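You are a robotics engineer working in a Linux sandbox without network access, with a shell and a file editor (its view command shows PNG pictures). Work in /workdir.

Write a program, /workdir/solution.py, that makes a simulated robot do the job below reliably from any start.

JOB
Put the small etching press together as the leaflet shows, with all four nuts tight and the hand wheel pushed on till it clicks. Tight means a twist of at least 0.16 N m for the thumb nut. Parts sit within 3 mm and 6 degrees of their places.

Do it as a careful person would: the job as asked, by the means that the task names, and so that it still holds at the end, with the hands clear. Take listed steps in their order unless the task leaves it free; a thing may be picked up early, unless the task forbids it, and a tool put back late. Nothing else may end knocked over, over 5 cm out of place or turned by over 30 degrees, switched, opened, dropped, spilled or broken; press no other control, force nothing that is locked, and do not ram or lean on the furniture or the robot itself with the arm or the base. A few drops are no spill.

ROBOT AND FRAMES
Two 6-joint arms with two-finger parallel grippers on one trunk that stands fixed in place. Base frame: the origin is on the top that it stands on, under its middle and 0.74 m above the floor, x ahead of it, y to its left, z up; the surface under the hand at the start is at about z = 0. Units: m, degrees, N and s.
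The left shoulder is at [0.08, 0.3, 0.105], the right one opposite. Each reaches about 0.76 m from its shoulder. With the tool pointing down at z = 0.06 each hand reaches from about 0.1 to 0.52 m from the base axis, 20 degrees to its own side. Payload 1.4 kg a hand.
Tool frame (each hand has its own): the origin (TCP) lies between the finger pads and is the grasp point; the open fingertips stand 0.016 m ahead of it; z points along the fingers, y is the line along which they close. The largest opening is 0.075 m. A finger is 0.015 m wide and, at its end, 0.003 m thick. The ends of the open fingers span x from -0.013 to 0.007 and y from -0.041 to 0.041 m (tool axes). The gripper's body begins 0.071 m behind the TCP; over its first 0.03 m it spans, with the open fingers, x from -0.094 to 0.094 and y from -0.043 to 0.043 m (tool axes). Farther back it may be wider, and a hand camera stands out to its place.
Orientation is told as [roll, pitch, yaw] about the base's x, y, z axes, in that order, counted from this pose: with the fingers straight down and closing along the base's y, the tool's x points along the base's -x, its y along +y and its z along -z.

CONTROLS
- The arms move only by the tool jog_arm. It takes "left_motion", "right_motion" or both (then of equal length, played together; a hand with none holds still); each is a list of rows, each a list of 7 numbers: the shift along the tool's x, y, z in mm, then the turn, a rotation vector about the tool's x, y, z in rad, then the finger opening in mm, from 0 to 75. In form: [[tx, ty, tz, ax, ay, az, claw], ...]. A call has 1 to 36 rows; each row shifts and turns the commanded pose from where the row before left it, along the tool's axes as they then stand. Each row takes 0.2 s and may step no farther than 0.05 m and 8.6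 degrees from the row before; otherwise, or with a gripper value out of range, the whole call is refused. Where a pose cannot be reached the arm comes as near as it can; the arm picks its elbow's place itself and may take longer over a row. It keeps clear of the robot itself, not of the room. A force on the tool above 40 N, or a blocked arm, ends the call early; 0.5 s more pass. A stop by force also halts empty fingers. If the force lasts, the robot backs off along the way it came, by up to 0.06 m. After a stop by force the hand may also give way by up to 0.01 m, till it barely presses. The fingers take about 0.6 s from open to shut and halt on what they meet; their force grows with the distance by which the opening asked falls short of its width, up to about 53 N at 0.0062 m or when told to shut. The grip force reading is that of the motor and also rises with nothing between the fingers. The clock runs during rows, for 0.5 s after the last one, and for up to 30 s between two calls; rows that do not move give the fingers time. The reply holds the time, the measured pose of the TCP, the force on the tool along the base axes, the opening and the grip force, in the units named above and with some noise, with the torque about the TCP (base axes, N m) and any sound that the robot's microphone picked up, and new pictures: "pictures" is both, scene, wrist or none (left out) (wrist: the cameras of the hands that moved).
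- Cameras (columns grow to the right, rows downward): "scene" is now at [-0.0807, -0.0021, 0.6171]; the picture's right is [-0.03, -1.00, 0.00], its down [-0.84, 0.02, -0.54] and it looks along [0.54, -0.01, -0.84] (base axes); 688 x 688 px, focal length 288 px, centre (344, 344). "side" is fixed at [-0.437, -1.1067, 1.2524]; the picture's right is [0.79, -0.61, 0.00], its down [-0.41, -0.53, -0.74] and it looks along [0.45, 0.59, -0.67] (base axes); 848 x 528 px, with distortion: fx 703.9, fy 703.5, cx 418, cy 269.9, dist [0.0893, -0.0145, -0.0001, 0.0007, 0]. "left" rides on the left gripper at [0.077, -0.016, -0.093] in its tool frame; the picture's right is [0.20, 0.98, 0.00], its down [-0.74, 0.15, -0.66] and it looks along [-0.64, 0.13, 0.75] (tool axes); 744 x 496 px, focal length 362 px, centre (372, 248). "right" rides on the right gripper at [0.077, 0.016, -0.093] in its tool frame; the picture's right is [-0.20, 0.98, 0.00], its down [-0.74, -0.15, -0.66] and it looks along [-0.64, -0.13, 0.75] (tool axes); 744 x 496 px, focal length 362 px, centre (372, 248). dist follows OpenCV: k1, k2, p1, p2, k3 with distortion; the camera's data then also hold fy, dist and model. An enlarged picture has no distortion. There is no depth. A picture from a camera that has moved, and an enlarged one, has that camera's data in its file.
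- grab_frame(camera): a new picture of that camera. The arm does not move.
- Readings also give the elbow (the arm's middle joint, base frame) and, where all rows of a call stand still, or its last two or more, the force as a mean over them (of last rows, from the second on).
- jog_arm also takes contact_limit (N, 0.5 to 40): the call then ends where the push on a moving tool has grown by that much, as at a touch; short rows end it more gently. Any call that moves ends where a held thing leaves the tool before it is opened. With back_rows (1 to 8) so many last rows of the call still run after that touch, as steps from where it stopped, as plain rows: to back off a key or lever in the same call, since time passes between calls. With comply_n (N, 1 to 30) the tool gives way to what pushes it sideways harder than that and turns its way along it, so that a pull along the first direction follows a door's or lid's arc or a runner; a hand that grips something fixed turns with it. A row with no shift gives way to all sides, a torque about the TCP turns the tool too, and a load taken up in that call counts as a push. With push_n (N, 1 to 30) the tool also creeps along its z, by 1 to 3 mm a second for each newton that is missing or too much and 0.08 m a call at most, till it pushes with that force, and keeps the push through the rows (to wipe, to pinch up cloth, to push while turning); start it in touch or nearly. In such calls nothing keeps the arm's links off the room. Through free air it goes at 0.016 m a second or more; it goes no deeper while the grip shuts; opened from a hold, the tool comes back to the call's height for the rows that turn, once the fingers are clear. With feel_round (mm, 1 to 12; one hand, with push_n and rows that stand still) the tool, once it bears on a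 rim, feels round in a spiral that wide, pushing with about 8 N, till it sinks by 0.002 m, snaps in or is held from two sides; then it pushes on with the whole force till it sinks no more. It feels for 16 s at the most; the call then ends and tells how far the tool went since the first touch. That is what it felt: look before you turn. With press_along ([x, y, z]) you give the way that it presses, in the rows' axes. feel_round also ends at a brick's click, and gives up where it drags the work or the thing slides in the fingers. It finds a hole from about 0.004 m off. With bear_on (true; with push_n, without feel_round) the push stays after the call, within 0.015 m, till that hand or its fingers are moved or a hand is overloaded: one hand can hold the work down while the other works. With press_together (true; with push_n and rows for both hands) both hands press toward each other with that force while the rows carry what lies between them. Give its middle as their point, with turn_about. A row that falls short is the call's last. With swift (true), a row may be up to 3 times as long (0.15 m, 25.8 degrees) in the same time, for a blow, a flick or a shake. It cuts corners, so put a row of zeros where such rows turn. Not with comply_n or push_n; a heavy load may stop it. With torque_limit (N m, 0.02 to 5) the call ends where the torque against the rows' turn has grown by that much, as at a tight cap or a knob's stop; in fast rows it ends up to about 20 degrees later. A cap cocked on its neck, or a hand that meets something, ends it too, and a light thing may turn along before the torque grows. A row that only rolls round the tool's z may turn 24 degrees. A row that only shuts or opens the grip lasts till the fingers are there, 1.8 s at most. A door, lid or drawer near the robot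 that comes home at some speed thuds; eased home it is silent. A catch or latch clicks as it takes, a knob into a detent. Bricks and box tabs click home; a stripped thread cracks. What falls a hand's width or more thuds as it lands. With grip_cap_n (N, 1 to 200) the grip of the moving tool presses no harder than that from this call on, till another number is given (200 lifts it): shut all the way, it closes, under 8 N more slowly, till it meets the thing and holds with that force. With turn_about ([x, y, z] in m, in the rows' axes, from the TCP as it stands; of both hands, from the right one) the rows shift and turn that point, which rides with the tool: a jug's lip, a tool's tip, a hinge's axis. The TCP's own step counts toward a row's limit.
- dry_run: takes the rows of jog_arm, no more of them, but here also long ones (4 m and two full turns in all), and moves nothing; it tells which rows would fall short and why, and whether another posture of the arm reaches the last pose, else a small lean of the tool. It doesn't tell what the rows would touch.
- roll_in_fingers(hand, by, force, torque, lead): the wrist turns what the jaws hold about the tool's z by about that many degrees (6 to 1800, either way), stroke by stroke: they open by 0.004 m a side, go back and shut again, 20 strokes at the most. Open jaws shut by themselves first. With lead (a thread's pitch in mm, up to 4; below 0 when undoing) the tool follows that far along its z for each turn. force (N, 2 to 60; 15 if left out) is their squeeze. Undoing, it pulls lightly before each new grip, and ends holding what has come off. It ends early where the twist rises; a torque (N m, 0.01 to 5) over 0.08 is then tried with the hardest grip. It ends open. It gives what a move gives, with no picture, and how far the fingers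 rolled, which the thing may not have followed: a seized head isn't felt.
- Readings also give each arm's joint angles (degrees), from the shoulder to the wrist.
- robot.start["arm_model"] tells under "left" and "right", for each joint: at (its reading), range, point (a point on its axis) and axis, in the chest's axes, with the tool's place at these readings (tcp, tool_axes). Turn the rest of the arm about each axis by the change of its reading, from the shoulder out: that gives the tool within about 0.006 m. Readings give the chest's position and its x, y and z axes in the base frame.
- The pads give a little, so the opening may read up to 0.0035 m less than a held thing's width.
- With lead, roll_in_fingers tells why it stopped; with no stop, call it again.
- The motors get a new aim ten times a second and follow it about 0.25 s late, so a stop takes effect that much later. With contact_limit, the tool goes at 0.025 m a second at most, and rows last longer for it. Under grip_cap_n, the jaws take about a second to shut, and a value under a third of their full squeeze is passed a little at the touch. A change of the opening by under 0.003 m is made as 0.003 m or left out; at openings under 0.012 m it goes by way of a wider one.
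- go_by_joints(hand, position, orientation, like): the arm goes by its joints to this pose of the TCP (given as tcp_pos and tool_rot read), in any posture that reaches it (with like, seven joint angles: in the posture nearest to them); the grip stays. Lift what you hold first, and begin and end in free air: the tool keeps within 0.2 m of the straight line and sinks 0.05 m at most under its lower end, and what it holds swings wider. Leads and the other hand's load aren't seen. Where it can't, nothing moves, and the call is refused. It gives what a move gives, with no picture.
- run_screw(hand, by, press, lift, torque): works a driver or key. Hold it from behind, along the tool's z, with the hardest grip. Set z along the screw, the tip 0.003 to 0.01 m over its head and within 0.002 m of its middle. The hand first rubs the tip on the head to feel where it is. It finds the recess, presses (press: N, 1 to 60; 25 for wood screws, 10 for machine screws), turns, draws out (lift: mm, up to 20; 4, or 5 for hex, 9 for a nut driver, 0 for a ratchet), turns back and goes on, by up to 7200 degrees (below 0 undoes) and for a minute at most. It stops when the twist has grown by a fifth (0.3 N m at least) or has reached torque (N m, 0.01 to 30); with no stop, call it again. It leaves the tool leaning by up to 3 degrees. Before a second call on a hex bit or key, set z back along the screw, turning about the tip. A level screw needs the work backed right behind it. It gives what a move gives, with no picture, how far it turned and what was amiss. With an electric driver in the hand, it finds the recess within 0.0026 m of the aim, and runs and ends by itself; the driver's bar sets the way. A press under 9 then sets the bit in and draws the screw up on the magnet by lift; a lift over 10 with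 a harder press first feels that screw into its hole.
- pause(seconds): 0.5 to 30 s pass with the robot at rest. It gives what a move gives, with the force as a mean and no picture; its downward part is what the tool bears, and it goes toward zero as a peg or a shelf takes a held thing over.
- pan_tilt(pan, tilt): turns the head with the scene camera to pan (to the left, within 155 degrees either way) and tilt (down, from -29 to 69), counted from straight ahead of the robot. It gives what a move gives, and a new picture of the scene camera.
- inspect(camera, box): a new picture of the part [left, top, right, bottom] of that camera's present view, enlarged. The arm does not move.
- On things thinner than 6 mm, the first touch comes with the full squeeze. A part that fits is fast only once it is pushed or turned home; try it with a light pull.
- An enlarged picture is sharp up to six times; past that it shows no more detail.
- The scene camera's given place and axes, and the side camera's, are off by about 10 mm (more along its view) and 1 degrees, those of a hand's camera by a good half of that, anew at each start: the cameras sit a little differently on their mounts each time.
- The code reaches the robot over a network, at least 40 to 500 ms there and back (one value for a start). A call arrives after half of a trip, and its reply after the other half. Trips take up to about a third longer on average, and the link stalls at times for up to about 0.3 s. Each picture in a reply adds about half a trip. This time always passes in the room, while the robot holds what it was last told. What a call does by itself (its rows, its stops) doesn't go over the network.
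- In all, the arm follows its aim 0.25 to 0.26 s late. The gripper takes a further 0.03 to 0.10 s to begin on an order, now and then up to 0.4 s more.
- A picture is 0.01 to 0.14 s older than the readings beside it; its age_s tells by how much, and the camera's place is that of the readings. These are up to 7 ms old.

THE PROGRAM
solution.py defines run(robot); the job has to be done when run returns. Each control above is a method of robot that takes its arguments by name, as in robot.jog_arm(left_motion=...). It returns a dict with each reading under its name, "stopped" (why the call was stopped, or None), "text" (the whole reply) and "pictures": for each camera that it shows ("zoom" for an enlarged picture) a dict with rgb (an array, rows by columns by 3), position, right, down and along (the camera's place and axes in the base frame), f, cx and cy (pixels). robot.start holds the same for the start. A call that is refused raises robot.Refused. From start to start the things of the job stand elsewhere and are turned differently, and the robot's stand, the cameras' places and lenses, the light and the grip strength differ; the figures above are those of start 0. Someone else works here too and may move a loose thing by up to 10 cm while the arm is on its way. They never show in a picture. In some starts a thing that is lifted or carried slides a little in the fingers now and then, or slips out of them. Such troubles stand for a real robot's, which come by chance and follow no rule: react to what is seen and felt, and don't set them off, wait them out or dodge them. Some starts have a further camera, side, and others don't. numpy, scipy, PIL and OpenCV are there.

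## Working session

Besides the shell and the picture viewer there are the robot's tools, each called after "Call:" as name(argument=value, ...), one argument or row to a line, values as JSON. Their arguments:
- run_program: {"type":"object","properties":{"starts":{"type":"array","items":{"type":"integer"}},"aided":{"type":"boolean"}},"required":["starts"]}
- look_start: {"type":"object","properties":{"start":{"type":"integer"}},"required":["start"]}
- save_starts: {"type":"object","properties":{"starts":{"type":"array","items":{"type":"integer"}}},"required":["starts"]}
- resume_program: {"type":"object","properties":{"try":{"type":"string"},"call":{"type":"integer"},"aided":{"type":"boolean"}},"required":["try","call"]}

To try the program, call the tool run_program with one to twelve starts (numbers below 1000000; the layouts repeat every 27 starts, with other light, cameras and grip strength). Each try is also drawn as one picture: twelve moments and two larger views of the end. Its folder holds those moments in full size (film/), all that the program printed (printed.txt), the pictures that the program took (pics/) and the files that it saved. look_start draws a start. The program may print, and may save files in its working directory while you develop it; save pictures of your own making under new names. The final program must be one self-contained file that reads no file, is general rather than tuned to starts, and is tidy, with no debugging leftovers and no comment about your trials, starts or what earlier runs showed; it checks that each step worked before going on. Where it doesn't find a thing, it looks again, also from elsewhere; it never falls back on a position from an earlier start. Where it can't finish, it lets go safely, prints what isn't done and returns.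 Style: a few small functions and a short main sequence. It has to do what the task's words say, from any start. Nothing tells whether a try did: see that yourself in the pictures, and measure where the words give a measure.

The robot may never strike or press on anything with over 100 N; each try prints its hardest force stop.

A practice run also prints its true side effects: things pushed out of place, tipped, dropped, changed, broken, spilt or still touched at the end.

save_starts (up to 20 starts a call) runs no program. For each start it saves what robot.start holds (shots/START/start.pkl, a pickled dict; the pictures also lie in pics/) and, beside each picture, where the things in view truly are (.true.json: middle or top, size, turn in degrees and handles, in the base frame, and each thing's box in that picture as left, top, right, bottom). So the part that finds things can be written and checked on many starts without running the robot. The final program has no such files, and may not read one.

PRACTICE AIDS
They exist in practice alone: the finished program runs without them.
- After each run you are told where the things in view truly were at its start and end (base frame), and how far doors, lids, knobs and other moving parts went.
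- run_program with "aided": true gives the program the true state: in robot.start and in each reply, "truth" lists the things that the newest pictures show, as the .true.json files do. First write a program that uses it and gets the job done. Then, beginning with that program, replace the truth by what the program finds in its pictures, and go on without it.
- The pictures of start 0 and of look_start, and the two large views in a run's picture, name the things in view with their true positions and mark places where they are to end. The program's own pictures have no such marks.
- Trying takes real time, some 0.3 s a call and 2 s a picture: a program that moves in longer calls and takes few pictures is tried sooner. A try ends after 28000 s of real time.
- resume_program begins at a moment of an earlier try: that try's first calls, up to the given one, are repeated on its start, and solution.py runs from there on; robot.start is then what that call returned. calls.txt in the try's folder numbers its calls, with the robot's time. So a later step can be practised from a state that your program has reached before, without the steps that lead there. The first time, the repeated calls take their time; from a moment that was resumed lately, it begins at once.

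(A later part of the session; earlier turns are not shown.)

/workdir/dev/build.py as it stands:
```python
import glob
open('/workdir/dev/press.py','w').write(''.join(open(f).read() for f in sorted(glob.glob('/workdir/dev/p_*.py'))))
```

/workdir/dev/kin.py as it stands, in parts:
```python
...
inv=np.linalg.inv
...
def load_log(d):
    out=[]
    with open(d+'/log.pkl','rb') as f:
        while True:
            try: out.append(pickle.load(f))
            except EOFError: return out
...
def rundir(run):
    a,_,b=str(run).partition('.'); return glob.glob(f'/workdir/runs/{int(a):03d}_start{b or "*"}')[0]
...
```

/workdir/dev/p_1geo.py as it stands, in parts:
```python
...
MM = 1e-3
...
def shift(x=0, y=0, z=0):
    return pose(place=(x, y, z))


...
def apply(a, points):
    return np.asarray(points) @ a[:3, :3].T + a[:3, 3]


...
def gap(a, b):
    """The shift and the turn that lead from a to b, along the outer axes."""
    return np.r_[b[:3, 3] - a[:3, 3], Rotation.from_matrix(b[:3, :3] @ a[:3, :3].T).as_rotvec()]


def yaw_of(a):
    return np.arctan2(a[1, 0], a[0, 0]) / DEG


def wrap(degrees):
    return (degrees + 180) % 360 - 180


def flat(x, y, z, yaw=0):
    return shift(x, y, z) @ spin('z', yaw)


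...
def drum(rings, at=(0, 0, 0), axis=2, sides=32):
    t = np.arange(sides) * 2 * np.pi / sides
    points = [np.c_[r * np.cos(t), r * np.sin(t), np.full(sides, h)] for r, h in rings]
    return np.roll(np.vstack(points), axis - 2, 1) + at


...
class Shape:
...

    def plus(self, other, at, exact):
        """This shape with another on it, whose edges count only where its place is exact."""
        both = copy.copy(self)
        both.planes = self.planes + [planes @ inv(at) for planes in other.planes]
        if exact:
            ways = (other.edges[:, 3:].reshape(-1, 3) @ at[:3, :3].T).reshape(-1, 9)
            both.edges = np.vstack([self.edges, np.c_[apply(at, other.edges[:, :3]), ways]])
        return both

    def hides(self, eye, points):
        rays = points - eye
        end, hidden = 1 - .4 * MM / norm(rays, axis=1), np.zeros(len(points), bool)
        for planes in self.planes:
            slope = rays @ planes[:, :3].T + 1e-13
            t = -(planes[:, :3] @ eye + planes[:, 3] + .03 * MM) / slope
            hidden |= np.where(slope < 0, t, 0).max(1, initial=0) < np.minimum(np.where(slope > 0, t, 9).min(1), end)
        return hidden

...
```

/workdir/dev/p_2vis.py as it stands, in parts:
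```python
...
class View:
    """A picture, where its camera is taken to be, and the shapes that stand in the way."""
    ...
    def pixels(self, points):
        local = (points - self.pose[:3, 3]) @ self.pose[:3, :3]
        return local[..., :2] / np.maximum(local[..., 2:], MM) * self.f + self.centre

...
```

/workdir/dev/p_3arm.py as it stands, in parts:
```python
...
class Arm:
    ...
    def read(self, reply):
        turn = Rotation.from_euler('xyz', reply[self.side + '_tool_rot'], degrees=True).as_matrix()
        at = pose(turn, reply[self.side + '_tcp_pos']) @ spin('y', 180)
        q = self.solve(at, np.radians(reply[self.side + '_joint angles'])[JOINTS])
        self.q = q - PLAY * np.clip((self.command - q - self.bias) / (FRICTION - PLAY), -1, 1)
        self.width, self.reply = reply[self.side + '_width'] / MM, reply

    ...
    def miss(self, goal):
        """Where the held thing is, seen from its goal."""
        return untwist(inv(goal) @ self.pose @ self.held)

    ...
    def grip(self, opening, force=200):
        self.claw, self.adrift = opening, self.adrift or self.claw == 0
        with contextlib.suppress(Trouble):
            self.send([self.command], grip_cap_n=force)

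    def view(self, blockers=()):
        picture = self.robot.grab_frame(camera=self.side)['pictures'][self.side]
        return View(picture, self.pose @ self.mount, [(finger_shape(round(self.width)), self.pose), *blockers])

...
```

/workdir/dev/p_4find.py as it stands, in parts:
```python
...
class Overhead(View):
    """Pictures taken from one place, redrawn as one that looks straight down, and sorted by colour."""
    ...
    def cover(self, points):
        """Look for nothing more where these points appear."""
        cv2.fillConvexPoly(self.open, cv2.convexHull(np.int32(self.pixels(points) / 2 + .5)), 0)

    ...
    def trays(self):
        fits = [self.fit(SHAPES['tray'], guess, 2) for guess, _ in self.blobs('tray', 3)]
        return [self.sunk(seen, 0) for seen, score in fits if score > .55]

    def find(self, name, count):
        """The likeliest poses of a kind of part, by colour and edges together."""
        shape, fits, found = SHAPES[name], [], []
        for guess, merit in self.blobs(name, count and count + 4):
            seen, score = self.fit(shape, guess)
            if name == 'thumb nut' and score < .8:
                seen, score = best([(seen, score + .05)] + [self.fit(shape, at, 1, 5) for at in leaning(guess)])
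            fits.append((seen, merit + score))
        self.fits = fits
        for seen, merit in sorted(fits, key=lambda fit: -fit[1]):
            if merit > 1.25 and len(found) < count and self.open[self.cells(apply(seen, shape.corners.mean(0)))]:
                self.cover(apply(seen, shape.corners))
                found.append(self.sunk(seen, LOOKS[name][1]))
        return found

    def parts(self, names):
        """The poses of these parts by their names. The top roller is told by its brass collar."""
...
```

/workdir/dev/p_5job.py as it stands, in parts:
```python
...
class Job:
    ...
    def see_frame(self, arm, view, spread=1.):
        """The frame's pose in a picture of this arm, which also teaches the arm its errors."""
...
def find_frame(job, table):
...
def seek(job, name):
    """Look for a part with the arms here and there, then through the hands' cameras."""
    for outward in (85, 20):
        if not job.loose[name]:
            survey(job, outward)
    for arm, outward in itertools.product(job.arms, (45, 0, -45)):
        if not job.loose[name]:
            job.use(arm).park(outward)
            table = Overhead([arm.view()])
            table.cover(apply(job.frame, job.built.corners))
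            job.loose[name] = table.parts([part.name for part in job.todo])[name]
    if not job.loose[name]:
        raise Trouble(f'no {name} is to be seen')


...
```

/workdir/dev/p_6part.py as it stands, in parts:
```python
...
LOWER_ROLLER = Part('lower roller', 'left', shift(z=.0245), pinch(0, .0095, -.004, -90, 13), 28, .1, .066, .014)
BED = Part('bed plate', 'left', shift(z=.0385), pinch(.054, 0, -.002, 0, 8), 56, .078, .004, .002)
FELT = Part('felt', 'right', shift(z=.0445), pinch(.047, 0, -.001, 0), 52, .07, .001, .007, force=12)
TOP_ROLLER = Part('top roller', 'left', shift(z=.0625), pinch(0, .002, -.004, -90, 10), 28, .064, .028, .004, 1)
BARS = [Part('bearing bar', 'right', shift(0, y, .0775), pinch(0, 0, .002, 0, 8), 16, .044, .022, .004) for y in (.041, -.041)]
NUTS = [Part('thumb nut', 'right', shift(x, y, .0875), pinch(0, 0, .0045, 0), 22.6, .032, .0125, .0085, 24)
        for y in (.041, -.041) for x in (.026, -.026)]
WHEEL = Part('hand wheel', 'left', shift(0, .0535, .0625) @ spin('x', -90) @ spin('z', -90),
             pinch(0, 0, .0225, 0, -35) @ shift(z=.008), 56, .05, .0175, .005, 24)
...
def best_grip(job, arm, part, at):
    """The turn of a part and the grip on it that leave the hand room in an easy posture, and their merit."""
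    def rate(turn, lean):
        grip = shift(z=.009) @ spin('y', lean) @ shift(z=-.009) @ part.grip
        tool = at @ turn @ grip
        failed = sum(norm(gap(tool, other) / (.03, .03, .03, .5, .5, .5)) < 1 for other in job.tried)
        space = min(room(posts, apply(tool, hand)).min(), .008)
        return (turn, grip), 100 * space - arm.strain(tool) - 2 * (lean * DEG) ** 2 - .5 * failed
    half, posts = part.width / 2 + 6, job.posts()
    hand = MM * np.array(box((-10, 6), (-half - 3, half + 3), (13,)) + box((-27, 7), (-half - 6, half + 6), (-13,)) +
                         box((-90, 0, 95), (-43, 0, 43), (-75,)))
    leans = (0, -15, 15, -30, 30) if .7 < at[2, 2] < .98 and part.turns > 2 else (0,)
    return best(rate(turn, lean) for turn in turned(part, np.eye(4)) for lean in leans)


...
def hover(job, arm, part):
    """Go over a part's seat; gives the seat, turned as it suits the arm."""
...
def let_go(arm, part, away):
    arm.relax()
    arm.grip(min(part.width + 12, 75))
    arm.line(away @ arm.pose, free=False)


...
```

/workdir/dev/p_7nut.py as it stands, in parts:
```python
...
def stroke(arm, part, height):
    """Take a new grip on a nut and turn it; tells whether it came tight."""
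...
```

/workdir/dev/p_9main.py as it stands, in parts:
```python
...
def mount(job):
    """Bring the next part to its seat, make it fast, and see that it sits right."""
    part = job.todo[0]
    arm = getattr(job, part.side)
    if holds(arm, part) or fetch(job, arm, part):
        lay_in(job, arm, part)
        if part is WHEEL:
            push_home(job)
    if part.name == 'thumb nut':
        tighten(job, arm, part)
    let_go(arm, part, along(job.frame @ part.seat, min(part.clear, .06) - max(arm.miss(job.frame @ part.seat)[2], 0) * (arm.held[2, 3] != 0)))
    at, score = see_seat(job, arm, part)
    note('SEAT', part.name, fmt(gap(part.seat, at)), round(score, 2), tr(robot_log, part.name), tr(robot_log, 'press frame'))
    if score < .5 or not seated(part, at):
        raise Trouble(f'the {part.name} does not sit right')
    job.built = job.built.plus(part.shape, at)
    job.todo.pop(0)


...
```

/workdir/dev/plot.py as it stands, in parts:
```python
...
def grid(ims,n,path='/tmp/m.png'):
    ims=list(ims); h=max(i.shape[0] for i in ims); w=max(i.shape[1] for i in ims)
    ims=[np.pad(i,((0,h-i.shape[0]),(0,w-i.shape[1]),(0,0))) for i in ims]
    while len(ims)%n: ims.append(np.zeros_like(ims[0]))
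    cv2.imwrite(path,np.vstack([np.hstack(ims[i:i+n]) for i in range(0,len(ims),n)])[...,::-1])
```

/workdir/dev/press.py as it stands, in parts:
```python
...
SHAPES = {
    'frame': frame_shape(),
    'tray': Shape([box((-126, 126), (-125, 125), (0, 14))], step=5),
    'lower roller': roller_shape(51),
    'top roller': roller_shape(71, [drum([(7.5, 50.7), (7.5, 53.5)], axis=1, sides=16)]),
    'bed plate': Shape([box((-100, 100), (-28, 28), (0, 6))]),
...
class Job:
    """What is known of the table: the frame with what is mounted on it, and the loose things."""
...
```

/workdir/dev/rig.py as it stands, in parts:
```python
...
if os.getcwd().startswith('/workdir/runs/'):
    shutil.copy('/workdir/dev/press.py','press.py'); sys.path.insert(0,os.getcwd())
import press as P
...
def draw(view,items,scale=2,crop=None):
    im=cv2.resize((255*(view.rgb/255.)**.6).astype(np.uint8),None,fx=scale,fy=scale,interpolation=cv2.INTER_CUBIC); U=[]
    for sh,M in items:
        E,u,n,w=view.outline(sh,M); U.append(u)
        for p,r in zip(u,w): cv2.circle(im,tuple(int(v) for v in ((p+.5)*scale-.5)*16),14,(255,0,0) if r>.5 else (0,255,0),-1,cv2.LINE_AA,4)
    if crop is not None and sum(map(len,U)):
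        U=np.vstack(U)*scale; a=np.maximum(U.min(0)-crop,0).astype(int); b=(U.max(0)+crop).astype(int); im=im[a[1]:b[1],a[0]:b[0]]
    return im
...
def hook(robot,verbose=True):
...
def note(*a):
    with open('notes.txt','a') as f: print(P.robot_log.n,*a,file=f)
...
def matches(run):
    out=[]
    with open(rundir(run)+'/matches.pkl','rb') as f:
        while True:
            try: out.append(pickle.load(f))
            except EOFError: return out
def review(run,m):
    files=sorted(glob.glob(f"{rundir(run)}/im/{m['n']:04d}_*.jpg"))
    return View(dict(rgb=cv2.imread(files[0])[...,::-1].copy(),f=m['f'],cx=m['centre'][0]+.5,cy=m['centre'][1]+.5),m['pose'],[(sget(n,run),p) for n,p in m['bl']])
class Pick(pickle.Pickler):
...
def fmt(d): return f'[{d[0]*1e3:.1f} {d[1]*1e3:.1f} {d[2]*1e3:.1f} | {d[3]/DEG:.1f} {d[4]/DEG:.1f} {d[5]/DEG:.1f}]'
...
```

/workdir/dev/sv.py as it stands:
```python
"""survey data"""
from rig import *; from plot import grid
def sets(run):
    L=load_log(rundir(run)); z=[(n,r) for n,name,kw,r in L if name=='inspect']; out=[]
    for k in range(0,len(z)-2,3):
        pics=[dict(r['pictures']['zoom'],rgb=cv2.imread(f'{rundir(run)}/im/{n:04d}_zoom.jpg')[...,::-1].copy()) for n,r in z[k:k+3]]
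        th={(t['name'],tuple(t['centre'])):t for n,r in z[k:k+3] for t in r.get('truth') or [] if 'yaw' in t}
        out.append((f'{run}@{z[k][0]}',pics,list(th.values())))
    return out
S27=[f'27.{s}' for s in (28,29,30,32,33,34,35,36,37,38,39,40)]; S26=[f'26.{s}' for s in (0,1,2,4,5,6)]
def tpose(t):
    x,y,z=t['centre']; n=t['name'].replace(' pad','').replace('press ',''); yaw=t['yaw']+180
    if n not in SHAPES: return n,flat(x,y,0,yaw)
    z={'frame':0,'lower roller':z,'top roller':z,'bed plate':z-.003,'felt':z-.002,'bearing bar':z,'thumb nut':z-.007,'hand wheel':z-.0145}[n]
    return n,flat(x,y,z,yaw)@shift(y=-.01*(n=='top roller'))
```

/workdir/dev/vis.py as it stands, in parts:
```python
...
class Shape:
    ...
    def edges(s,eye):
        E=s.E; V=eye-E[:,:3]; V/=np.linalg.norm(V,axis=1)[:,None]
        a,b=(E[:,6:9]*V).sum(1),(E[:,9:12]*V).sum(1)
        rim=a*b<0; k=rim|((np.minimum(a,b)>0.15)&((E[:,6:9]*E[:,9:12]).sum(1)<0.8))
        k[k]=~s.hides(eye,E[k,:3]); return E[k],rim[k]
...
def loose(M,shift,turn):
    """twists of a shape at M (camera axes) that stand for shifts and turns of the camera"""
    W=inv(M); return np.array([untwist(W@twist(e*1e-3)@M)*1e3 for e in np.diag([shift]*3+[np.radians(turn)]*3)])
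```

```bash
cd /workdir/dev; python3 - <<'E'
s=open('p_9main.py').read()
s=s.replace("min(part.clear, .06) - max(arm.miss(job.frame @ part.seat)[2], 0) * (arm.held[2, 3] != 0)))","min(part.clear, .06)))")
open('p_9main.py','w').write(s)
s=open('p_1geo.py').read()
a=s.index("    def plus("); b=s.index("    def hides(")
s=s[:a]+'''    def plus(self, other, at):
        """This shape with another on it that hides some of its edges."""
        both = copy.copy(self)
        both.planes = self.planes + [planes @ inv(at) for planes in other.planes]
        return both

'''+s[b:]
open('p_1geo.py','w').write(s)
s=open('p_6part.py').read()
s=s.replace('''    half, posts = part.width / 2 + 6, job.posts()
''','''    half, posts = part.width / 2 + 6, job.posts()
    posts = posts[norm(posts[:, :2] - at[:2, 3], axis=1) > MM]
''')
open('p_6part.py','w').write(s)
s=open('rig.py').read()
s+='''
def report(job):
    """truth of the parts in the frame (aided only)"""
    sc=View(job.robot.pan_tilt(pan=0,tilt=57)['pictures']['scene']); u=sc.pixels(job.frame[:3,3]+(0,0,.04))
    r=job.robot.inspect(camera='scene',box=[int(v) for v in (*(u-65),*(u+65))]); T=[t for t in r.get('truth') or [] if 'yaw' in t]
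    fr=[flat(*t['centre'][:2],0,t['yaw']+180) for t in T if t['name']=='press frame']
    if not fr: return
    out=[]
    for t in T:
        l=apply(inv(fr[0]),t['centre'])*1e3
        if abs(l[0])<110 and abs(l[1])<90 and t['name']!='press frame': out.append(f"{t['name'][:9]} {l[0]:.1f},{l[1]:.1f},{l[2]:.1f}"+(f" y{(t['yaw']-yaw_of(fr[0])+90)%180-90:.1f}" if t['name'][:3] in('bed','fel','bea') else ''))
    print('END','; '.join(out)); note('END','; '.join(out))
def snapshots(extra=None):
    raw=P.persist
    def persist(step,job):
        if extra: extra(step,job)
        raw(step,job); tag=step.__name__+(str(11-len(job.todo)) if step is P.mount else '')
        with open(f'state_{tag}.pkl','wb') as f: Pick(f).dump(job)
        note('STATE',tag,max(a.reply["clock"] for a in job.arms)); P.last_job=job
    P.persist=persist
'''
open('rig.py','w').write(s)
E
python3 build.py
cat > ../solution.py <<'E'
import sys; sys.path.insert(0,'/workdir/dev')
from rig import *
def recheck(step,job):
    if step is P.mount and len(job.todo)==1:
        for part in NUTS:
            with contextlib.suppress(Trouble):
                arm=job.right; arm.grip(36); arm.held=inv(part.grip); hover(job,arm,part); job.see_frame(arm,arm.view()); arm.held=np.eye(4)
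                note('RECHECK',stroke(arm,part,0)); let_go(arm,part,shift(z=.032))
def run(robot):
    robot=hook(robot); snapshots(recheck)
    P.run(robot); report(P.last_job)
E
cat > sv6.py <<'E'
from sv import *
import time
class R:
    def __init__(s,run):
        L=load_log(rundir(run)); s.start=dict(L[0][3]); s.n=0
P.note=lambda *a:None; P.fmt=fmt
for run in (S27+S26)[int(sys.argv[1]):int(sys.argv[2])]:
    tag,pics,th=sets(run)[0]; t0=time.time(); top=Overhead([View(p) for p in pics]); T=[tpose(t) for t in th]
    job=Job(R(run),[LOWER_ROLLER, BED, FELT, TOP_ROLLER, *BARS, *NUTS, WHEEL])
    for arm in job.arms: top.cover(MM * drum([(45, 0), (45, 150)]) + arm.points[0] * (1, 1, 0))
    find_frame(job,top); job.trays=top.trays(); job.loose=top.parts([p.name for p in job.todo]); ft=[a for n,a in T if n=='frame'][0]
    d=gap(job.frame,ft); tt=[a for n,a in T if n=='top roller'][0]
    print(run,fmt(d),len(job.trays),[len(v) for v in job.loose.values()],round(max(min([norm((a[:2,3]+d[:2]-b[:2,3])) for n,b in T if n==name]+[9]) for name,v in job.loose.items() for a in v)*1e3),round(wrap(yaw_of(tt)-yaw_of(job.loose['top roller'][0]))),sorted([round(float(v[1]),2) for v in top.fits])[::-1][3:5],round(time.time()-t0))
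E
python3 sv6.py 0 9 > /tmp/a.txt 2>&1 & python3 sv6.py 9 18 > /tmp/b.txt 2>&1; wait; cat /tmp/a.txt /tmp/b.txt | sed 's/np.float64//g'
```

```text
27.28 [-18.9 -7.2 0.0 | 0.0 0.0 0.8] 2 [1, 1, 1, 2, 1, 4, 1] 8 -1 [1.83, 1.33] 7
27.29 [9.5 13.4 0.0 | 0.0 0.0 0.4] 2 [1, 1, 1, 2, 1, 4, 1] 7 1 [1.76, 1.23] 7
27.30 [-4.2 -4.7 0.0 | 0.0 0.0 -1.2] 2 [1, 1, 1, 2, 1, 4, 1] 7 0 [1.73, 1.26] 7
27.32 [4.6 4.1 0.0 | 0.0 0.0 -0.5] 2 [1, 1, 1, 2, 1, 4, 1] 5 0 [1.81, 1.33] 7
27.33 [-4.8 -24.3 0.0 | 0.0 0.0 -0.1] 2 [1, 1, 1, 2, 1, 4, 1] 11 0 [1.81, 1.28] 7
27.34 [11.1 6.1 0.0 | 0.0 0.0 0.6] 2 [1, 1, 1, 2, 1, 4, 1] 5 0 [1.66, 1.22] 7
27.35 [-5.4 -0.7 0.0 | 0.0 0.0 -0.2] 2 [1, 1, 1, 2, 1, 4, 1] 11 1 [1.78, 1.45] 7
27.36 [-22.0 4.0 0.0 | 0.0 0.0 0.1] 2 [1, 1, 1, 2, 1, 4, 1] 10 0 [1.62, 1.5] 6
27.37 [7.0 -3.9 0.0 | 0.0 0.0 0.5] 2 [1, 1, 1, 2, 1, 4, 1] 5 1 [1.79, 1.4] 7
27.38 [9.0 -16.1 0.0 | 0.0 0.0 0.0] 2 [1, 1, 1, 2, 1, 4, 1] 11 -1 [1.76, 1.28] 7
27.39 [4.7 -2.1 0.0 | 0.0 0.0 0.6] 2 [1, 1, 1, 2, 1, 4, 1] 6 2 [1.79, 1.23] 6
27.40 [4.5 14.4 0.0 | 0.0 0.0 0.1] 2 [1, 1, 1, 2, 1, 4, 1] 8 0 [1.8, 1.37] 7
26.0 [-15.3 -0.2 0.0 | 0.0 0.0 0.2] 2 [1, 1, 1, 2, 1, 4, 1] 16 0 [1.73, 1.4] 7
26.1 [-5.6 -22.9 0.0 | 0.0 0.0 -1.1] 2 [1, 1, 1, 2, 1, 4, 1] 12 -1 [1.8, 1.5] 6
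26.2 [-12.6 -6.1 0.0 | 0.0 0.0 0.1] 2 [1, 1, 1, 2, 1, 4, 1] 5 0 [1.76, 1.23] 6
26.4 [0.5 -13.3 0.0 | 0.0 0.0 -0.6] 2 [1, 1, 1, 2, 1, 4, 1] 9 -2 [1.73, 1.39] 7
26.5 [-2.9 -4.7 0.0 | 0.0 0.0 0.9] 2 [1, 1, 1, 2, 1, 4, 1] 17 1 [1.76, 1.23] 7
26.6 [1.5 -0.0 0.0 | 0.0 0.0 -0.9] 2 [1, 1, 1, 2, 1, 4, 1] 6 0 [1.8, 1.38] 6
```

```bash
cd /workdir/dev; python3 - <<'E'
s=open('p_4find.py').read()
s=s.replace("shape, fits, found = SHAPES[name], [], []","shape, nut, fits, found = SHAPES[name], name == 'thumb nut', [], []")
s=s.replace("if name == 'thumb nut' and score < .8:","if nut and score < .8:")
s=s.replace("if merit > 1.25 and","if merit > (1.5 if nut else 1.2) and")
s=s.replace("        self.fits = fits\n","")
open('p_4find.py','w').write(s)
E
python3 build.py; cat > sv7.py <<'E'
from sv import *
names=[p.name for p in [LOWER_ROLLER, BED, FELT, TOP_ROLLER, *BARS, *NUTS, WHEEL]]; ims=[]
for run in ('26.0','26.1','26.5'):
    ms=[m for m in matches(run) if m['n']<12][:2]
    for m in ms:
        top=Overhead([review(run,m)]); f=top.parts(names); print(run,{k:len(v) for k,v in f.items() if v})
        ims.append(draw(top,[(SHAPES[k],a) for k,v in f.items() for a in v],.5))
grid(ims,2)
E
python3 sv7.py
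```

```text
26.0 {'top roller': 1}
26.0 {'thumb nut': 4}
26.1 {'bed plate': 1}
26.1 {'hand wheel': 1, 'bearing bar': 2, 'thumb nut': 4}
26.5 {'bed plate': 1}
26.5 {'bearing bar': 2, 'thumb nut': 3}
```

View /tmp/m.png

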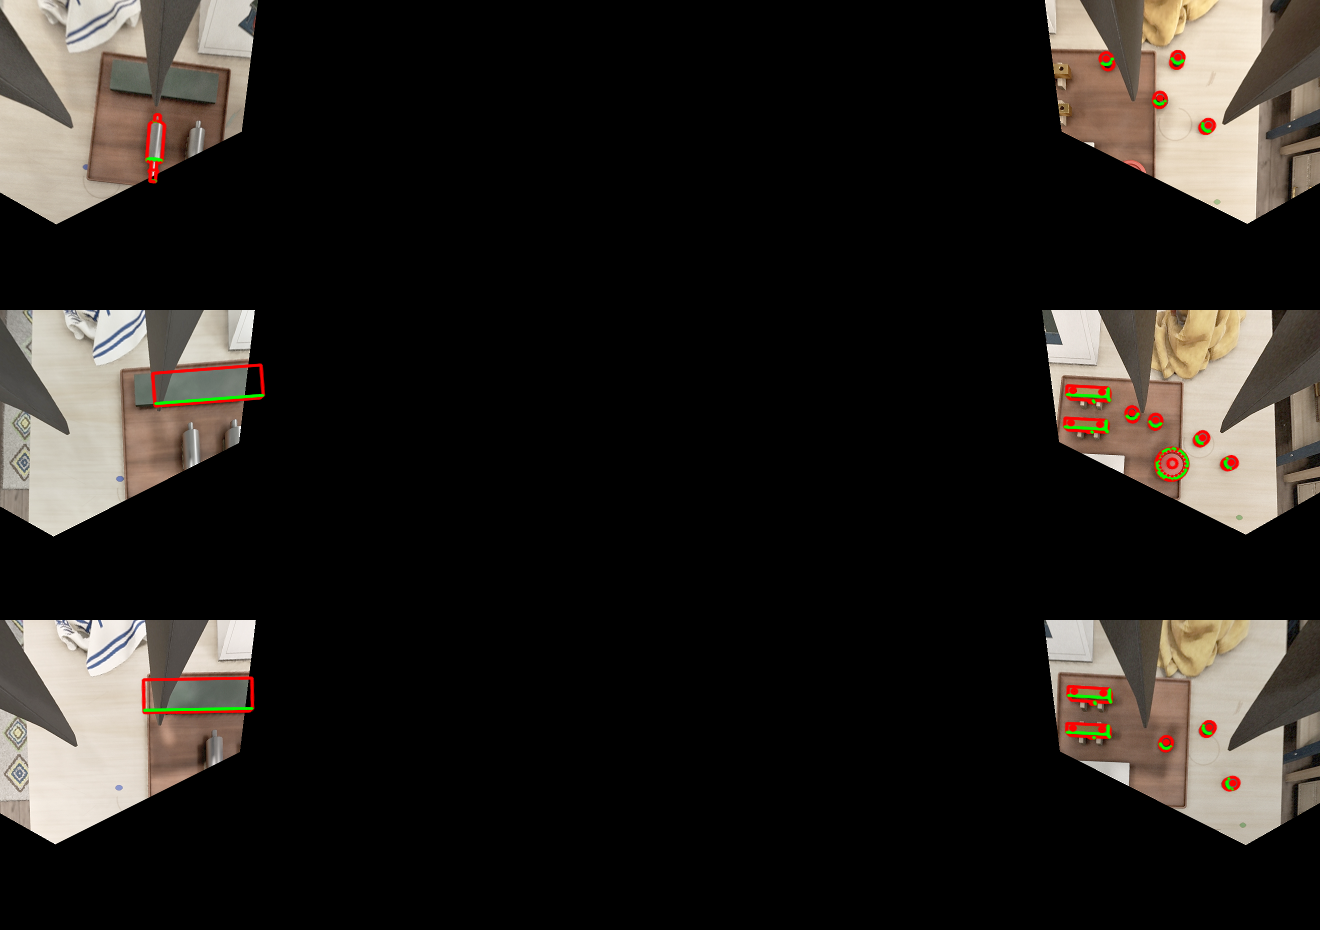

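```bash
cd /workdir/dev; sed -i 's/itertools.product(job.arms, (45, 0, -45))/itertools.product(job.arms, (60, 30, 0, -30, -60))/' p_5job.py; python3 build.py; python3 -m pyflakes press.py 2>/dev/null | grep -v "note\|fmt\|'tr'\|robot_log" | head
```

```text
(no output)
```

Call:
run_program(
  starts=[2,5,6,7,8,9],
  aided=true,
)

```text
start 2: the program ran to its end; ended at 2121 s after 1042 calls; force stops 0; side effects: none; picture: runs/028_start2/film.png
truly, at the start (base frame, m): press frame middle [0.415, -0.025, 0.05], turned -117.0 degrees; lower roller middle [0.327, 0.176, 0.019], turned -87.0 degrees; bed plate middle [0.443, 0.253, 0.016], turned -87.0 degrees; felt pad middle [0.295, -0.24, 0.015], turned -90.0 degrees; top roller middle [0.313, 0.251, 0.019], turned -87.0 degrees; bearing bar middle [0.375, -0.22, 0.016], turned -90.0 degrees; bearing bar middle [0.44, -0.22, 0.016], turned -90.0 degrees; thumb nut middle [0.407, -0.43, 0.007], turned -1.0 degrees; thumb nut middle [0.347, -0.445, 0.007], turned -149.0 degrees; thumb nut middle [0.379, -0.302, 0.012], turned -19.0 degrees; thumb nut middle [0.46, -0.47, 0.007], turned -155.0 degrees; hand wheel middle [0.186, -0.281, 0.015], turned 138.0 degrees; roller tray middle [0.368, 0.249, 0.007], turned -87.0 degrees; fittings tray middle [0.365, -0.28, 0.008], turned -90.0 degrees; yellow t-shirt middle [0.603, -0.421, 0.032], its own corners (two of the hem, then the upper outer ends) [[0.524, -0.425, 0.001], [0.596, -0.417, 0.001], [0.652, -0.519, 0.001], [0.548, -0.344, 0.001]], the middle of its top edge [0.687, -0.443, 0.005], 21% lying open; fern print tea towel middle [0.614, 0.422, 0.029], its own corners [[0.506, 0.454, 0.001], [0.582, 0.358, 0.001], [0.649,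 0.361, 0.001], [0.599, 0.512, 0.001]], 22% lying open
truly, at the end (base frame, m): press frame middle [0.217, -0.031, 0.05], turned 179.0 degrees; lower roller middle [0.217, -0.031, 0.025], turned 179.0 degrees; bed plate middle [0.218, -0.03, 0.042], turned -1.0 degrees; felt pad middle [0.219, -0.032, 0.047], turned 179.0 degrees; top roller middle [0.217, -0.022, 0.062], turned 179.0 degrees; bearing bar middle [0.218, 0.011, 0.078], turned 179.0 degrees; bearing bar middle [0.216, -0.072, 0.078], turned 178.0 degrees; thumb nut middle [0.192, 0.01, 0.095], turned 118.0 degrees; thumb nut middle [0.244, 0.009, 0.095], turned -85.0 degrees; thumb nut middle [0.19, -0.072, 0.095], turned 17.0 degrees; thumb nut middle [0.242, -0.073, 0.095], turned -107.0 degrees; hand wheel middle [0.218, 0.035, 0.062], turned -1.0 degrees; fittings tray middle [0.365, -0.28, 0.008], turned -90.0 degrees; roller tray middle [0.368, 0.249, 0.007], turned -87.0 degrees
The press is put together.
END lower rol 0.0,0.0,25.0; bed plate 1.0,1.0,42.0 y0.0; felt pad 2.0,-1.0,47.0 y0.0; top rolle -0.2,9.0,62.0; bearing b 0.3,42.0,78.0 y0.0; bearing b -0.3,-41.0,78.0 y-1.0; thumb nut -25.7,40.6,95.0; thumb nut 26.3,40.5,95.0; thumb nut -26.3,-41.5,95.0; thumb nut 25.7,-41.6,95.0; hand whee -0.2,66.0,62.0

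start 5: the program ran to its end; ended at 2457 s after 1026 calls; force stops 0; side effects: none; picture: runs/028_start5/film.png
truly, at the start (base frame, m): press frame middle [0.355, -0.047, 0.05], turned -168.0 degrees; lower roller middle [0.323, 0.15, 0.019], turned -91.0 degrees; bed plate middle [0.445, 0.216, 0.016], turned -91.0 degrees; felt pad middle [0.299, -0.244, 0.015], turned -91.0 degrees; top roller middle [0.315, 0.225, 0.019], turned -91.0 degrees; bearing bar middle [0.38, -0.225, 0.016], turned -91.0 degrees; bearing bar middle [0.445, -0.226, 0.016], turned -91.0 degrees; thumb nut middle [0.294, -0.497, 0.007], turned 143.0 degrees; thumb nut middle [0.364, -0.367, 0.012], turned -105.0 degrees; thumb nut middle [0.398, -0.448, 0.007], turned -117.0 degrees; thumb nut middle [0.209, -0.411, 0.007], turned 141.0 degrees; hand wheel middle [0.179, -0.305, 0.015], turned -83.0 degrees; fittings tray middle [0.369, -0.285, 0.008], turned -91.0 degrees; roller tray middle [0.37, 0.218, 0.007], turned -91.0 degrees; yellow t-shirt middle [0.603, -0.421, 0.032], its own corners (two of the hem, then the upper outer ends) [[0.524, -0.425, 0.001], [0.596, -0.417, 0.001], [0.652, -0.519, 0.001], [0.548, -0.344, 0.001]], the middle of its top edge [0.687, -0.443, 0.005], 21% lying open; fern print tea towel middle [0.614, 0.422, 0.029], its own corners [[0.506, 0.454, 0.001], [0.582, 0.358, 0.001], [0.649, 0.361, 0.001], [0.599, 0.512, 0.001]], 22% lying open
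truly, at the end (base frame, m): press frame middle [0.186, -0.031, 0.05], turned -178.0 degrees; lower roller middle [0.186, -0.032, 0.025], turned -178.0 degrees; bed plate middle [0.185, -0.031, 0.042], turned 2.0 degrees; felt pad middle [0.186, -0.031, 0.047], turned -178.0 degrees; top roller middle [0.185, -0.021, 0.062], turned -178.0 degrees; bearing bar middle [0.185, 0.01, 0.078], turned -178.0 degrees; bearing bar middle [0.187, -0.072, 0.078], turned -179.0 degrees; thumb nut middle [0.159, 0.009, 0.095], turned -115.0 degrees; thumb nut middle [0.162, -0.073, 0.095], turned -49.0 degrees; thumb nut middle [0.214, -0.071, 0.095], turned -54.0 degrees; thumb nut middle [0.211, 0.011, 0.095], turned 152.0 degrees; hand wheel middle [0.179, -0.305, 0.015], turned -83.0 degrees; fittings tray middle [0.369, -0.285, 0.008], turned -91.0 degrees
the thumb nut is not where it was; looking again
the thumb nut is not where it was; looking again
the right arm was stopped (out of reach); looking again
the right arm was stopped (out of reach); looking again
the right arm was stopped (out of reach); looking again
the right arm was stopped (out of reach); looking again
the right arm was stopped (out of reach); looking again
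the right arm was stopped (out of reach); looking again
Stopped: the right arm was stopped (out of reach). Not done: hand wheel.
END lower rol -0.0,-1.0,25.0; bed plate -1.0,0.0,42.0 y0.0; felt pad 0.0,0.0,47.0 y0.0; top rolle -0.7,10.0,62.0; bearing b 0.4,41.0,78.0 y0.0; bearing b -0.4,-41.0,78.0 y-1.0; thumb nut -25.6,40.9,95.0; thumb nut -25.5,-41.1,95.0; thumb nut 26.6,-41.0,95.0; thumb nut 26.5,41.1,95.0

start 6: the program ran to its end; ended at 2205 s after 1050 calls; force stops 0; side effects: none; picture: runs/028_start6/film.png
truly, at the start (base frame, m): press frame middle [0.348, -0.015, 0.05], turned -84.0 degrees; lower roller middle [0.32, 0.19, 0.019], turned -90.0 degrees; bed plate middle [0.44, 0.26, 0.016], turned -90.0 degrees; felt pad middle [0.295, -0.24, 0.015], turned -90.0 degrees; top roller middle [0.31, 0.265, 0.019], turned -90.0 degrees; bearing bar middle [0.375, -0.22, 0.016], turned -90.0 degrees; bearing bar middle [0.44, -0.22, 0.016], turned -90.0 degrees; thumb nut middle [0.415, -0.433, 0.007], turned 61.0 degrees; thumb nut middle [0.215, -0.398, 0.007], turned -41.0 degrees; thumb nut middle [0.358, -0.468, 0.007], turned 157.0 degrees; thumb nut middle [0.265, -0.434, 0.007], turned 114.0 degrees; hand wheel middle [0.3, -0.36, 0.02], turned -90.0 degrees; roller tray middle [0.365, 0.26, 0.007], turned -90.0 degrees; fittings tray middle [0.365, -0.28, 0.008], turned -90.0 degrees; yellow t-shirt middle [0.603, -0.421, 0.032], its own corners (two of the hem, then the upper outer ends) [[0.524, -0.425, 0.001], [0.596, -0.417, 0.001], [0.652, -0.519, 0.001], [0.548, -0.344, 0.001]], the middle of its top edge [0.687, -0.443, 0.005], 21% lying open; fern print tea towel middle [0.614, 0.422, 0.029], its own corners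 [[0.506, 0.454, 0.001], [0.582, 0.358, 0.001], [0.649, 0.361, 0.001], [0.599, 0.512, 0.001]], 22% lying open
truly, at the end (base frame, m): press frame middle [0.195, -0.049, 0.05], turned 178.0 degrees; lower roller middle [0.194, -0.048, 0.025], turned 178.0 degrees; bed plate middle [0.193, -0.049, 0.042], turned -2.0 degrees; felt pad middle [0.196, -0.051, 0.047], turned 177.0 degrees; top roller middle [0.195, -0.04, 0.062], turned 179.0 degrees; bearing bar middle [0.196, -0.007, 0.078], turned 178.0 degrees; bearing bar middle [0.193, -0.089, 0.078], turned 178.0 degrees; thumb nut middle [0.168, -0.089, 0.095], turned 151.0 degrees; thumb nut middle [0.222, -0.009, 0.095], turned 147.0 degrees; thumb nut middle [0.22, -0.091, 0.095], turned -136.0 degrees; thumb nut middle [0.17, -0.007, 0.095], turned -148.0 degrees; hand wheel middle [0.197, 0.017, 0.062], turned -1.0 degrees; fittings tray middle [0.365, -0.28, 0.008], turned -90.0 degrees; roller tray middle [0.365, 0.26, 0.007], turned -90.0 degrees
The press is put together.
END lower rol -1.0,1.0,25.0; bed plate -2.0,-0.1,42.0 y-0.0; felt pad 1.1,-2.0,47.0 y-1.0; top rolle -0.3,9.0,62.0; bearing b -0.5,42.0,78.0 y0.0; bearing b -0.6,-40.0,78.0 y0.0; thumb nut -25.6,-40.9,95.0; thumb nut 25.6,40.9,95.0; thumb nut 26.5,-41.1,95.0; thumb nut -26.5,41.1,95.0; hand whee -0.3,66.0,62.0

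start 7: the program ran to its end; ended at 2513 s after 1301 calls; force stops 0; side effects: none; picture: runs/028_start7/film.png
truly, at the start (base frame, m): press frame middle [0.384, -0.003, 0.05], turned 171.0 degrees; lower roller middle [0.318, 0.149, 0.019], turned -92.0 degrees; bed plate middle [0.441, 0.214, 0.016], turned -92.0 degrees; felt pad middle [0.295, -0.24, 0.015], turned -90.0 degrees; top roller middle [0.312, 0.224, 0.019], turned -92.0 degrees; bearing bar middle [0.375, -0.22, 0.016], turned -90.0 degrees; bearing bar middle [0.44, -0.22, 0.016], turned -90.0 degrees; thumb nut middle [0.454, -0.476, 0.007], turned 85.0 degrees; thumb nut middle [0.347, -0.416, 0.009], turned -22.0 degrees; thumb nut middle [0.352, -0.324, 0.012], turned 140.0 degrees; thumb nut middle [0.404, -0.327, 0.012], turned -85.0 degrees; hand wheel middle [0.228, -0.387, 0.015], turned 18.0 degrees; fittings tray middle [0.365, -0.28, 0.008], turned -90.0 degrees; roller tray middle [0.366, 0.217, 0.007], turned -92.0 degrees; yellow t-shirt middle [0.603, -0.421, 0.032], its own corners (two of the hem, then the upper outer ends) [[0.524, -0.425, 0.001], [0.596, -0.417, 0.001], [0.652, -0.519, 0.001], [0.548, -0.344, 0.001]], the middle of its top edge [0.687, -0.443, 0.005], 21% lying open; fern print tea towel middle [0.614, 0.422, 0.029], its own corners [[0.506, 0.454, 0.001], [0.582, 0.358, 0.001], [0.649, 0.361, 0.001], [0.599, 0.512, 0.001]], 22% lying open
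truly, at the end (base frame, m): press frame middle [0.201, -0.031, 0.05], turned 174.0 degrees; lower roller middle [0.2, -0.031, 0.025], turned 174.0 degrees; bed plate middle [0.199, -0.032, 0.042], turned -6.0 degrees; felt pad middle [0.201, -0.031, 0.047], turned 174.0 degrees; top roller middle [0.201, -0.022, 0.062], turned 174.0 degrees; bearing bar middle [0.196, -0.071, 0.078], turned 174.0 degrees; bearing bar middle [0.204, 0.01, 0.078], turned 174.0 degrees; thumb nut middle [0.222, -0.074, 0.095], turned 141.0 degrees; thumb nut middle [0.17, -0.069, 0.095], turned 84.0 degrees; thumb nut middle [0.231, 0.007, 0.095], turned 130.0 degrees; thumb nut middle [0.179, 0.013, 0.095], turned -80.0 degrees; hand wheel middle [0.207, 0.035, 0.062], turned -6.0 degrees; fittings tray middle [0.365, -0.28, 0.008], turned -90.0 degrees
the left arm was stopped (out of reach); looking again
The press is put together.
END lower rol -1.0,-0.1,25.0; bed plate -1.9,-1.2,42.0 y0.0; felt pad 0.0,0.0,47.0 y0.0; top rolle -0.9,9.0,62.0; bearing b -0.8,-40.3,78.0 y0.0; bearing b -1.3,41.1,78.0 y0.0; thumb nut 25.4,-40.6,95.0; thumb nut -26.9,-41.0,95.0; thumb nut 25.9,40.9,95.0; thumb nut -26.5,41.5,95.0; hand whee -0.9,66.3,62.0

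start 8: the program ran to its end; ended at 2294 s after 1162 calls; force stops 0; side effects: none; picture: runs/028_start8/film.png
truly, at the start (base frame, m): press frame middle [0.363, 0.016, 0.05], turned 17.0 degrees; lower roller middle [0.32, 0.19, 0.019], turned -90.0 degrees; bed plate middle [0.44, 0.26, 0.016], turned -90.0 degrees; felt pad middle [0.287, -0.226, 0.015], turned -86.0 degrees; top roller middle [0.31, 0.265, 0.019], turned -90.0 degrees; bearing bar middle [0.365, -0.2, 0.016], turned -86.0 degrees; bearing bar middle [0.43, -0.195, 0.016], turned -86.0 degrees; thumb nut middle [0.405, -0.321, 0.012], turned -113.0 degrees; thumb nut middle [0.466, -0.339, 0.012], turned -57.0 degrees; thumb nut middle [0.424, -0.473, 0.007], turned -89.0 degrees; thumb nut middle [0.321, -0.443, 0.007], turned 169.0 degrees; hand wheel middle [0.279, -0.36, 0.02], turned 18.0 degrees; roller tray middle [0.365, 0.26, 0.007], turned -90.0 degrees; fittings tray middle [0.36, -0.261, 0.008], turned -86.0 degrees; yellow t-shirt middle [0.603, -0.421, 0.032], its own corners (two of the hem, then the upper outer ends) [[0.524, -0.425, 0.001], [0.596, -0.417, 0.001], [0.652, -0.519, 0.001], [0.548, -0.344, 0.001]], the middle of its top edge [0.687, -0.443, 0.005], 21% lying open; fern print tea towel middle [0.614, 0.422, 0.029], its own corners [[0.506, 0.454, 0.001], [0.582, 0.358, 0.001], [0.649, 0.361, 0.001], [0.599, 0.512, 0.001]], 22% lying open
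truly, at the end (base frame, m): press frame middle [0.19, -0.024, 0.05], turned -179.0 degrees; lower roller middle [0.189, -0.024, 0.025], turned -179.0 degrees; bed plate middle [0.189, -0.024, 0.042], turned 1.0 degrees; felt pad middle [0.19, -0.025, 0.047], turned -179.0 degrees; top roller middle [0.189, -0.015, 0.062], turned -178.0 degrees; bearing bar middle [0.188, 0.017, 0.078], turned -179.0 degrees; bearing bar middle [0.19, -0.064, 0.078], turned -179.0 degrees; thumb nut middle [0.215, 0.017, 0.095], turned -15.0 degrees; thumb nut middle [0.163, 0.016, 0.095], turned -11.0 degrees; thumb nut middle [0.164, -0.066, 0.095], turned -33.0 degrees; thumb nut middle [0.216, -0.065, 0.095], turned -119.0 degrees; hand wheel middle [0.188, 0.042, 0.062], turned 1.0 degrees; fittings tray middle [0.36, -0.261, 0.008], turned -86.0 degrees; roller tray middle [0.365, 0.261, 0.007], turned -90.0 degrees
the thumb nut is not where it was; looking again
The press is put together.
END lower rol -1.0,0.0,25.0; bed plate -1.0,0.0,42.0 y0.0; felt pad -0.0,-1.0,47.0 y0.0; top rolle -0.8,9.0,62.0; bearing b -1.3,41.0,78.0 y0.0; bearing b -0.7,-40.0,78.0 y0.0; thumb nut 25.7,40.6,95.0; thumb nut -26.3,40.5,95.0; thumb nut -26.7,-41.5,95.0; thumb nut 25.3,-41.4,95.0; hand whee -0.8,66.0,62.0

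start 9: the program ran to its end; ended at 2373 s after 1215 calls; force stops 0; side effects: none; picture: runs/028_start9/film.png
truly, at the start (base frame, m): press frame middle [0.358, -0.005, 0.05], turned 172.0 degrees; lower roller middle [0.33, 0.199, 0.019], turned -89.0 degrees; bed plate middle [0.449, 0.271, 0.016], turned -89.0 degrees; felt pad middle [0.295, -0.24, 0.015], turned -90.0 degrees; top roller middle [0.319, 0.274, 0.019], turned -89.0 degrees; bearing bar middle [0.375, -0.22, 0.016], turned -90.0 degrees; bearing bar middle [0.44, -0.22, 0.016], turned -90.0 degrees; thumb nut middle [0.215, -0.454, 0.007], turned 104.0 degrees; thumb nut middle [0.425, -0.384, 0.012], turned 15.0 degrees; thumb nut middle [0.335, -0.352, 0.012], turned 142.0 degrees; thumb nut middle [0.435, -0.501, 0.007], turned -140.0 degrees; hand wheel middle [0.222, -0.259, 0.015], turned -7.0 degrees; roller tray middle [0.374, 0.27, 0.007], turned -89.0 degrees; fittings tray middle [0.365, -0.28, 0.008], turned -90.0 degrees; yellow t-shirt middle [0.603, -0.421, 0.032], its own corners (two of the hem, then the upper outer ends) [[0.524, -0.425, 0.001], [0.596, -0.417, 0.001], [0.652, -0.519, 0.001], [0.548, -0.344, 0.001]], the middle of its top edge [0.687, -0.443, 0.005], 21% lying open; fern print tea towel middle [0.614, 0.422, 0.029], its own corners [[0.506, 0.454, 0.001], [0.582, 0.358, 0.001], [0.649, 0.361, 0.001], [0.599, 0.512, 0.001]], 22% lying open
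truly, at the end (base frame, m): press frame middle [0.173, -0.032, 0.05], turned 180.0 degrees; lower roller middle [0.173, -0.033, 0.025], turned 180.0 degrees; bed plate middle [0.172, -0.032, 0.042], turned 0.0 degrees; felt pad middle [0.174, -0.032, 0.047], turned 180.0 degrees; top roller middle [0.174, -0.023, 0.062], turned -180.0 degrees; bearing bar middle [0.173, 0.01, 0.078], turned 180.0 degrees; bearing bar middle [0.173, -0.072, 0.078], turned 180.0 degrees; thumb nut middle [0.199, -0.073, 0.095], turned -178.0 degrees; thumb nut middle [0.2, 0.009, 0.095], turned 97.0 degrees; thumb nut middle [0.148, 0.009, 0.095], turned -179.0 degrees; thumb nut middle [0.147, -0.073, 0.095], turned -77.0 degrees; hand wheel middle [0.173, 0.034, 0.062], turned -1.0 degrees; fittings tray middle [0.365, -0.28, 0.008], turned -90.0 degrees; roller tray middle [0.374, 0.27, 0.007], turned -89.0 degrees
the hand wheel does not go in; looking again
The press is put together.
END lower rol 0.0,-1.0,25.0; bed plate -1.0,0.0,42.0 y0.0; felt pad 1.0,0.0,47.0 y0.0; top rolle 1.0,9.0,62.0; bearing b 0.0,42.0,78.0 y0.0; bearing b 0.0,-40.0,78.0 y0.0; thumb nut 26.0,-41.0,95.0; thumb nut 27.0,41.0,95.0; thumb nut -25.0,41.0,95.0; thumb nut -26.0,-41.0,95.0; hand whee 0.0,66.0,62.0
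```

```bash
cd /workdir; for s in 2 5 6 7 8 9; do echo "== $s"; grep -E "TROUBLE|STATE|LABEL|FRAME|PUT|LEFT IN" runs/028_start$s/notes.txt | cut -c1-75 | sed 's/\[(\[.*//; s/STATE mount/m/' | awk '/ m[0-9]/{printf "%s:%s ",$2,$1; next}{print}'; echo; grep -B1 RECHECK runs/028_start$s/notes.txt | grep -E "TWIST|RECH" | cut -c1-120; done
```

```text
== 2
12 STATE wake 17.6
12 FRAME [-231.7 -11.6 0.0 | 0.0 0.0 -62.9] 
16 LABEL 0.0
50 FRAME [-11.5 -8.9 0.0 | 0.0 0.0 -52.0] 
56 LABEL 21.0
78 FRAME [-6.2 2.3 0.0 | 0.0 0.0 1.5] 
99 STATE place_frame 148.6
m1:148 m2:190 m3:250 m4:284 m5:325 m6:386 m7:505 m8:626 m9:749 m10:868 957 PUT [140.0 150.0 0.0 | 0.0 0.0 45.0]
m11:1030 1040 STATE clear_hands 2119.7

879 TWIST [0, 0.04, 0.24, 0.48, 0.57] 20.3 -91.7
882 RECHECK True
898 TWIST [0, 0.06, 0.23, 0.48, 0.58] 21.2 -96.4
901 RECHECK True
917 TWIST [0, -0.1, 0.06, 0.4, 0.54] 20.3 -77.1
920 RECHECK True
936 TWIST [0, 0.09, 0.37, 0.53, 0.55] 21.4 -89.0
939 RECHECK True
== 5
12 STATE wake 20.0
12 FRAME [-158.8 11.4 0.0 | 0.0 0.0 -11.1] 
17 LABEL 21.0
45 FRAME [6.6 6.3 0.0 | 0.0 0.0 -0.4] 
66 STATE place_frame 128.1
m1:101 m2:146 m3:180 m4:219 m5:287 m6:320 m7:439 m8:563 568 TROUBLE the thumb nut is not where it was
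587 TROUBLE the thumb nut is not where it was
m9:722 m10:841 921 TROUBLE the right arm was stopped (out of reach)
940 TROUBLE the right arm was stopped (out of reach)
958 TROUBLE the right arm was stopped (out of reach)
974 TROUBLE the right arm was stopped (out of reach)
993 TROUBLE the right arm was stopped (out of reach)
1015 TROUBLE the right arm was stopped (out of reach)
1024 STATE clear_hands 2454.4

852 TWIST [0, 0.02, 0.29, 0.49, 0.56] 21.2 -93.8
855 RECHECK True
871 TWIST [0, 0.11, 0.3, 0.57, 0.56] 20.4 -93.2
874 RECHECK True
889 TWIST [0, 0.09, 0.4, 0.43] 20.0 -82.7
892 RECHECK True
908 TWIST [0, -0.06, 0.22, 0.42, 0.55] 20.0 -75.9
911 RECHECK True
== 6
12 STATE wake 17.9
12 FRAME [-152.2 -15.4 0.0 | -0.0 -0.0 -96.8] 
16 LABEL 0.0
59 FRAME [-2.2 14.0 0.0 | 0.0 0.0 1.2] 
83 STATE place_frame 136.4
m1:122 m2:160 m3:196 m4:233 m5:270 m6:309 m7:460 m8:584 m9:741 m10:864 953 PUT [165.0 125.0 0.0 | 0.0 0.0 75.0]
m11:1038 1048 STATE clear_hands 2203.3

875 TWIST [0, 0.05, 0.27, 0.54, 0.57] 20.5 -97.1
878 RECHECK True
894 TWIST [0, -0.03, 0.22, 0.42, 0.51] 21.6 -95.3
897 RECHECK True
913 TWIST [0, -0.05, 0.22, 0.41, 0.48] 20.3 -92.2
916 RECHECK True
931 TWIST [0, 0.09, 0.39, 0.55] 21.1 -91.2
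934 RECHECK True
== 7
12 STATE wake 18.6
12 FRAME [-192.3 -33.4 0.0 | 0.0 0.0 9.6] 
17 LABEL 21.0
39 TROUBLE the left arm was stopped (out of reach)
53 FRAME [12.9 -10.3 0.0 | 0.0 0.0 1.0] 
74 STATE place_frame 144.0
m1:110 m2:153 m3:188 m4:232 m5:279 m6:317 m7:465 m8:699 m9:883 m10:1120 1211 PUT [190.0 100.0 0.0 | 0.0 0.0 45.0]
m11:1289 1299 STATE clear_hands 2511.8

1135 TWIST [0, -0.02, 0.25, 0.48, 0.17, 0.33, 0.37, 0.51, 0.52] 20.3 -86.7
1138 RECHECK True
1154 TWIST [0, -0.07, 0.19, 0.39, 0.54] 20.4 -93.2
1157 RECHECK True
1172 TWIST [0, 0.23, 0.38, 0.67] 21.7 -90.6
1175 RECHECK True
1190 TWIST [0, 0.1, 0.42, 0.51] 21.8 -93.7
1193 RECHECK True
== 8
12 STATE wake 17.7
12 FRAME [-159.0 -61.4 0.0 | 0.0 0.0 162.5] 
17 LABEL 21.0
61 FRAME [-20.5 -56.3 0.0 | 0.0 0.0 34.4] 
67 LABEL 21.0
88 FRAME [-2.7 -10.7 0.0 | 0.0 0.0 -2.3] 
112 STATE place_frame 175.4
m1:157 m2:196 m3:258 m4:297 m5:343 m6:381 m7:504 511 TROUBLE the thumb nut is not where it was
m8:648 m9:806 m10:941 1031 PUT [165.0 125.0 0.0 | 0.0 0.0 45.0]
m11:1150 1160 STATE clear_hands 2292.8

953 TWIST [0, -0.1, 0.14, 0.35, 0.58, 0.6] 20.2 -70.0
956 RECHECK True
971 TWIST [0, 0.15, 0.4, 0.55] 21.8 -91.9
974 RECHECK True
990 TWIST [0, 0.17, 0.32, 0.51, 0.59] 21.8 -88.0
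993 RECHECK True
1009 TWIST [0, 0.12, 0.37, 0.49, 0.54] 20.5 -90.6
1012 RECHECK True
== 9
12 STATE wake 17.6
12 FRAME [-177.4 -18.6 0.0 | 0.0 0.0 8.1] 
17 LABEL 21.0
46 FRAME [10.2 6.8 0.0 | 0.0 0.0 0.7] 
67 STATE place_frame 109.7
m1:110 m2:144 m3:182 m4:221 m5:274 m6:309 m7:439 m8:580 m9:734 m10:897 997 PUT [165.0 125.0 0.0 | 0.0 0.0 90.0]
1144 TROUBLE the hand wheel does not go in
m11:1203 1213 STATE clear_hands 2371.5

908 TWIST [0, -0.01, 0.29, 0.48, 0.48] 20.2 -92.9
911 RECHECK True
936 TWIST [0, -0.04, 0.17, 0.37, 0.35, 0.38, 0.32, 0.28, 0.19, 0.19, 0.31, 0.36, 0.53, 0.54] 20.2 -77.8
939 RECHECK True
955 TWIST [0, 0.2, 0.35, 0.55, 0.64] 20.9 -88.3
958 RECHECK True
975 TWIST [0, -0.04, 0.16, 0.37, 0.59, 0.58] 20.3 -91.5
978 RECHECK True
```

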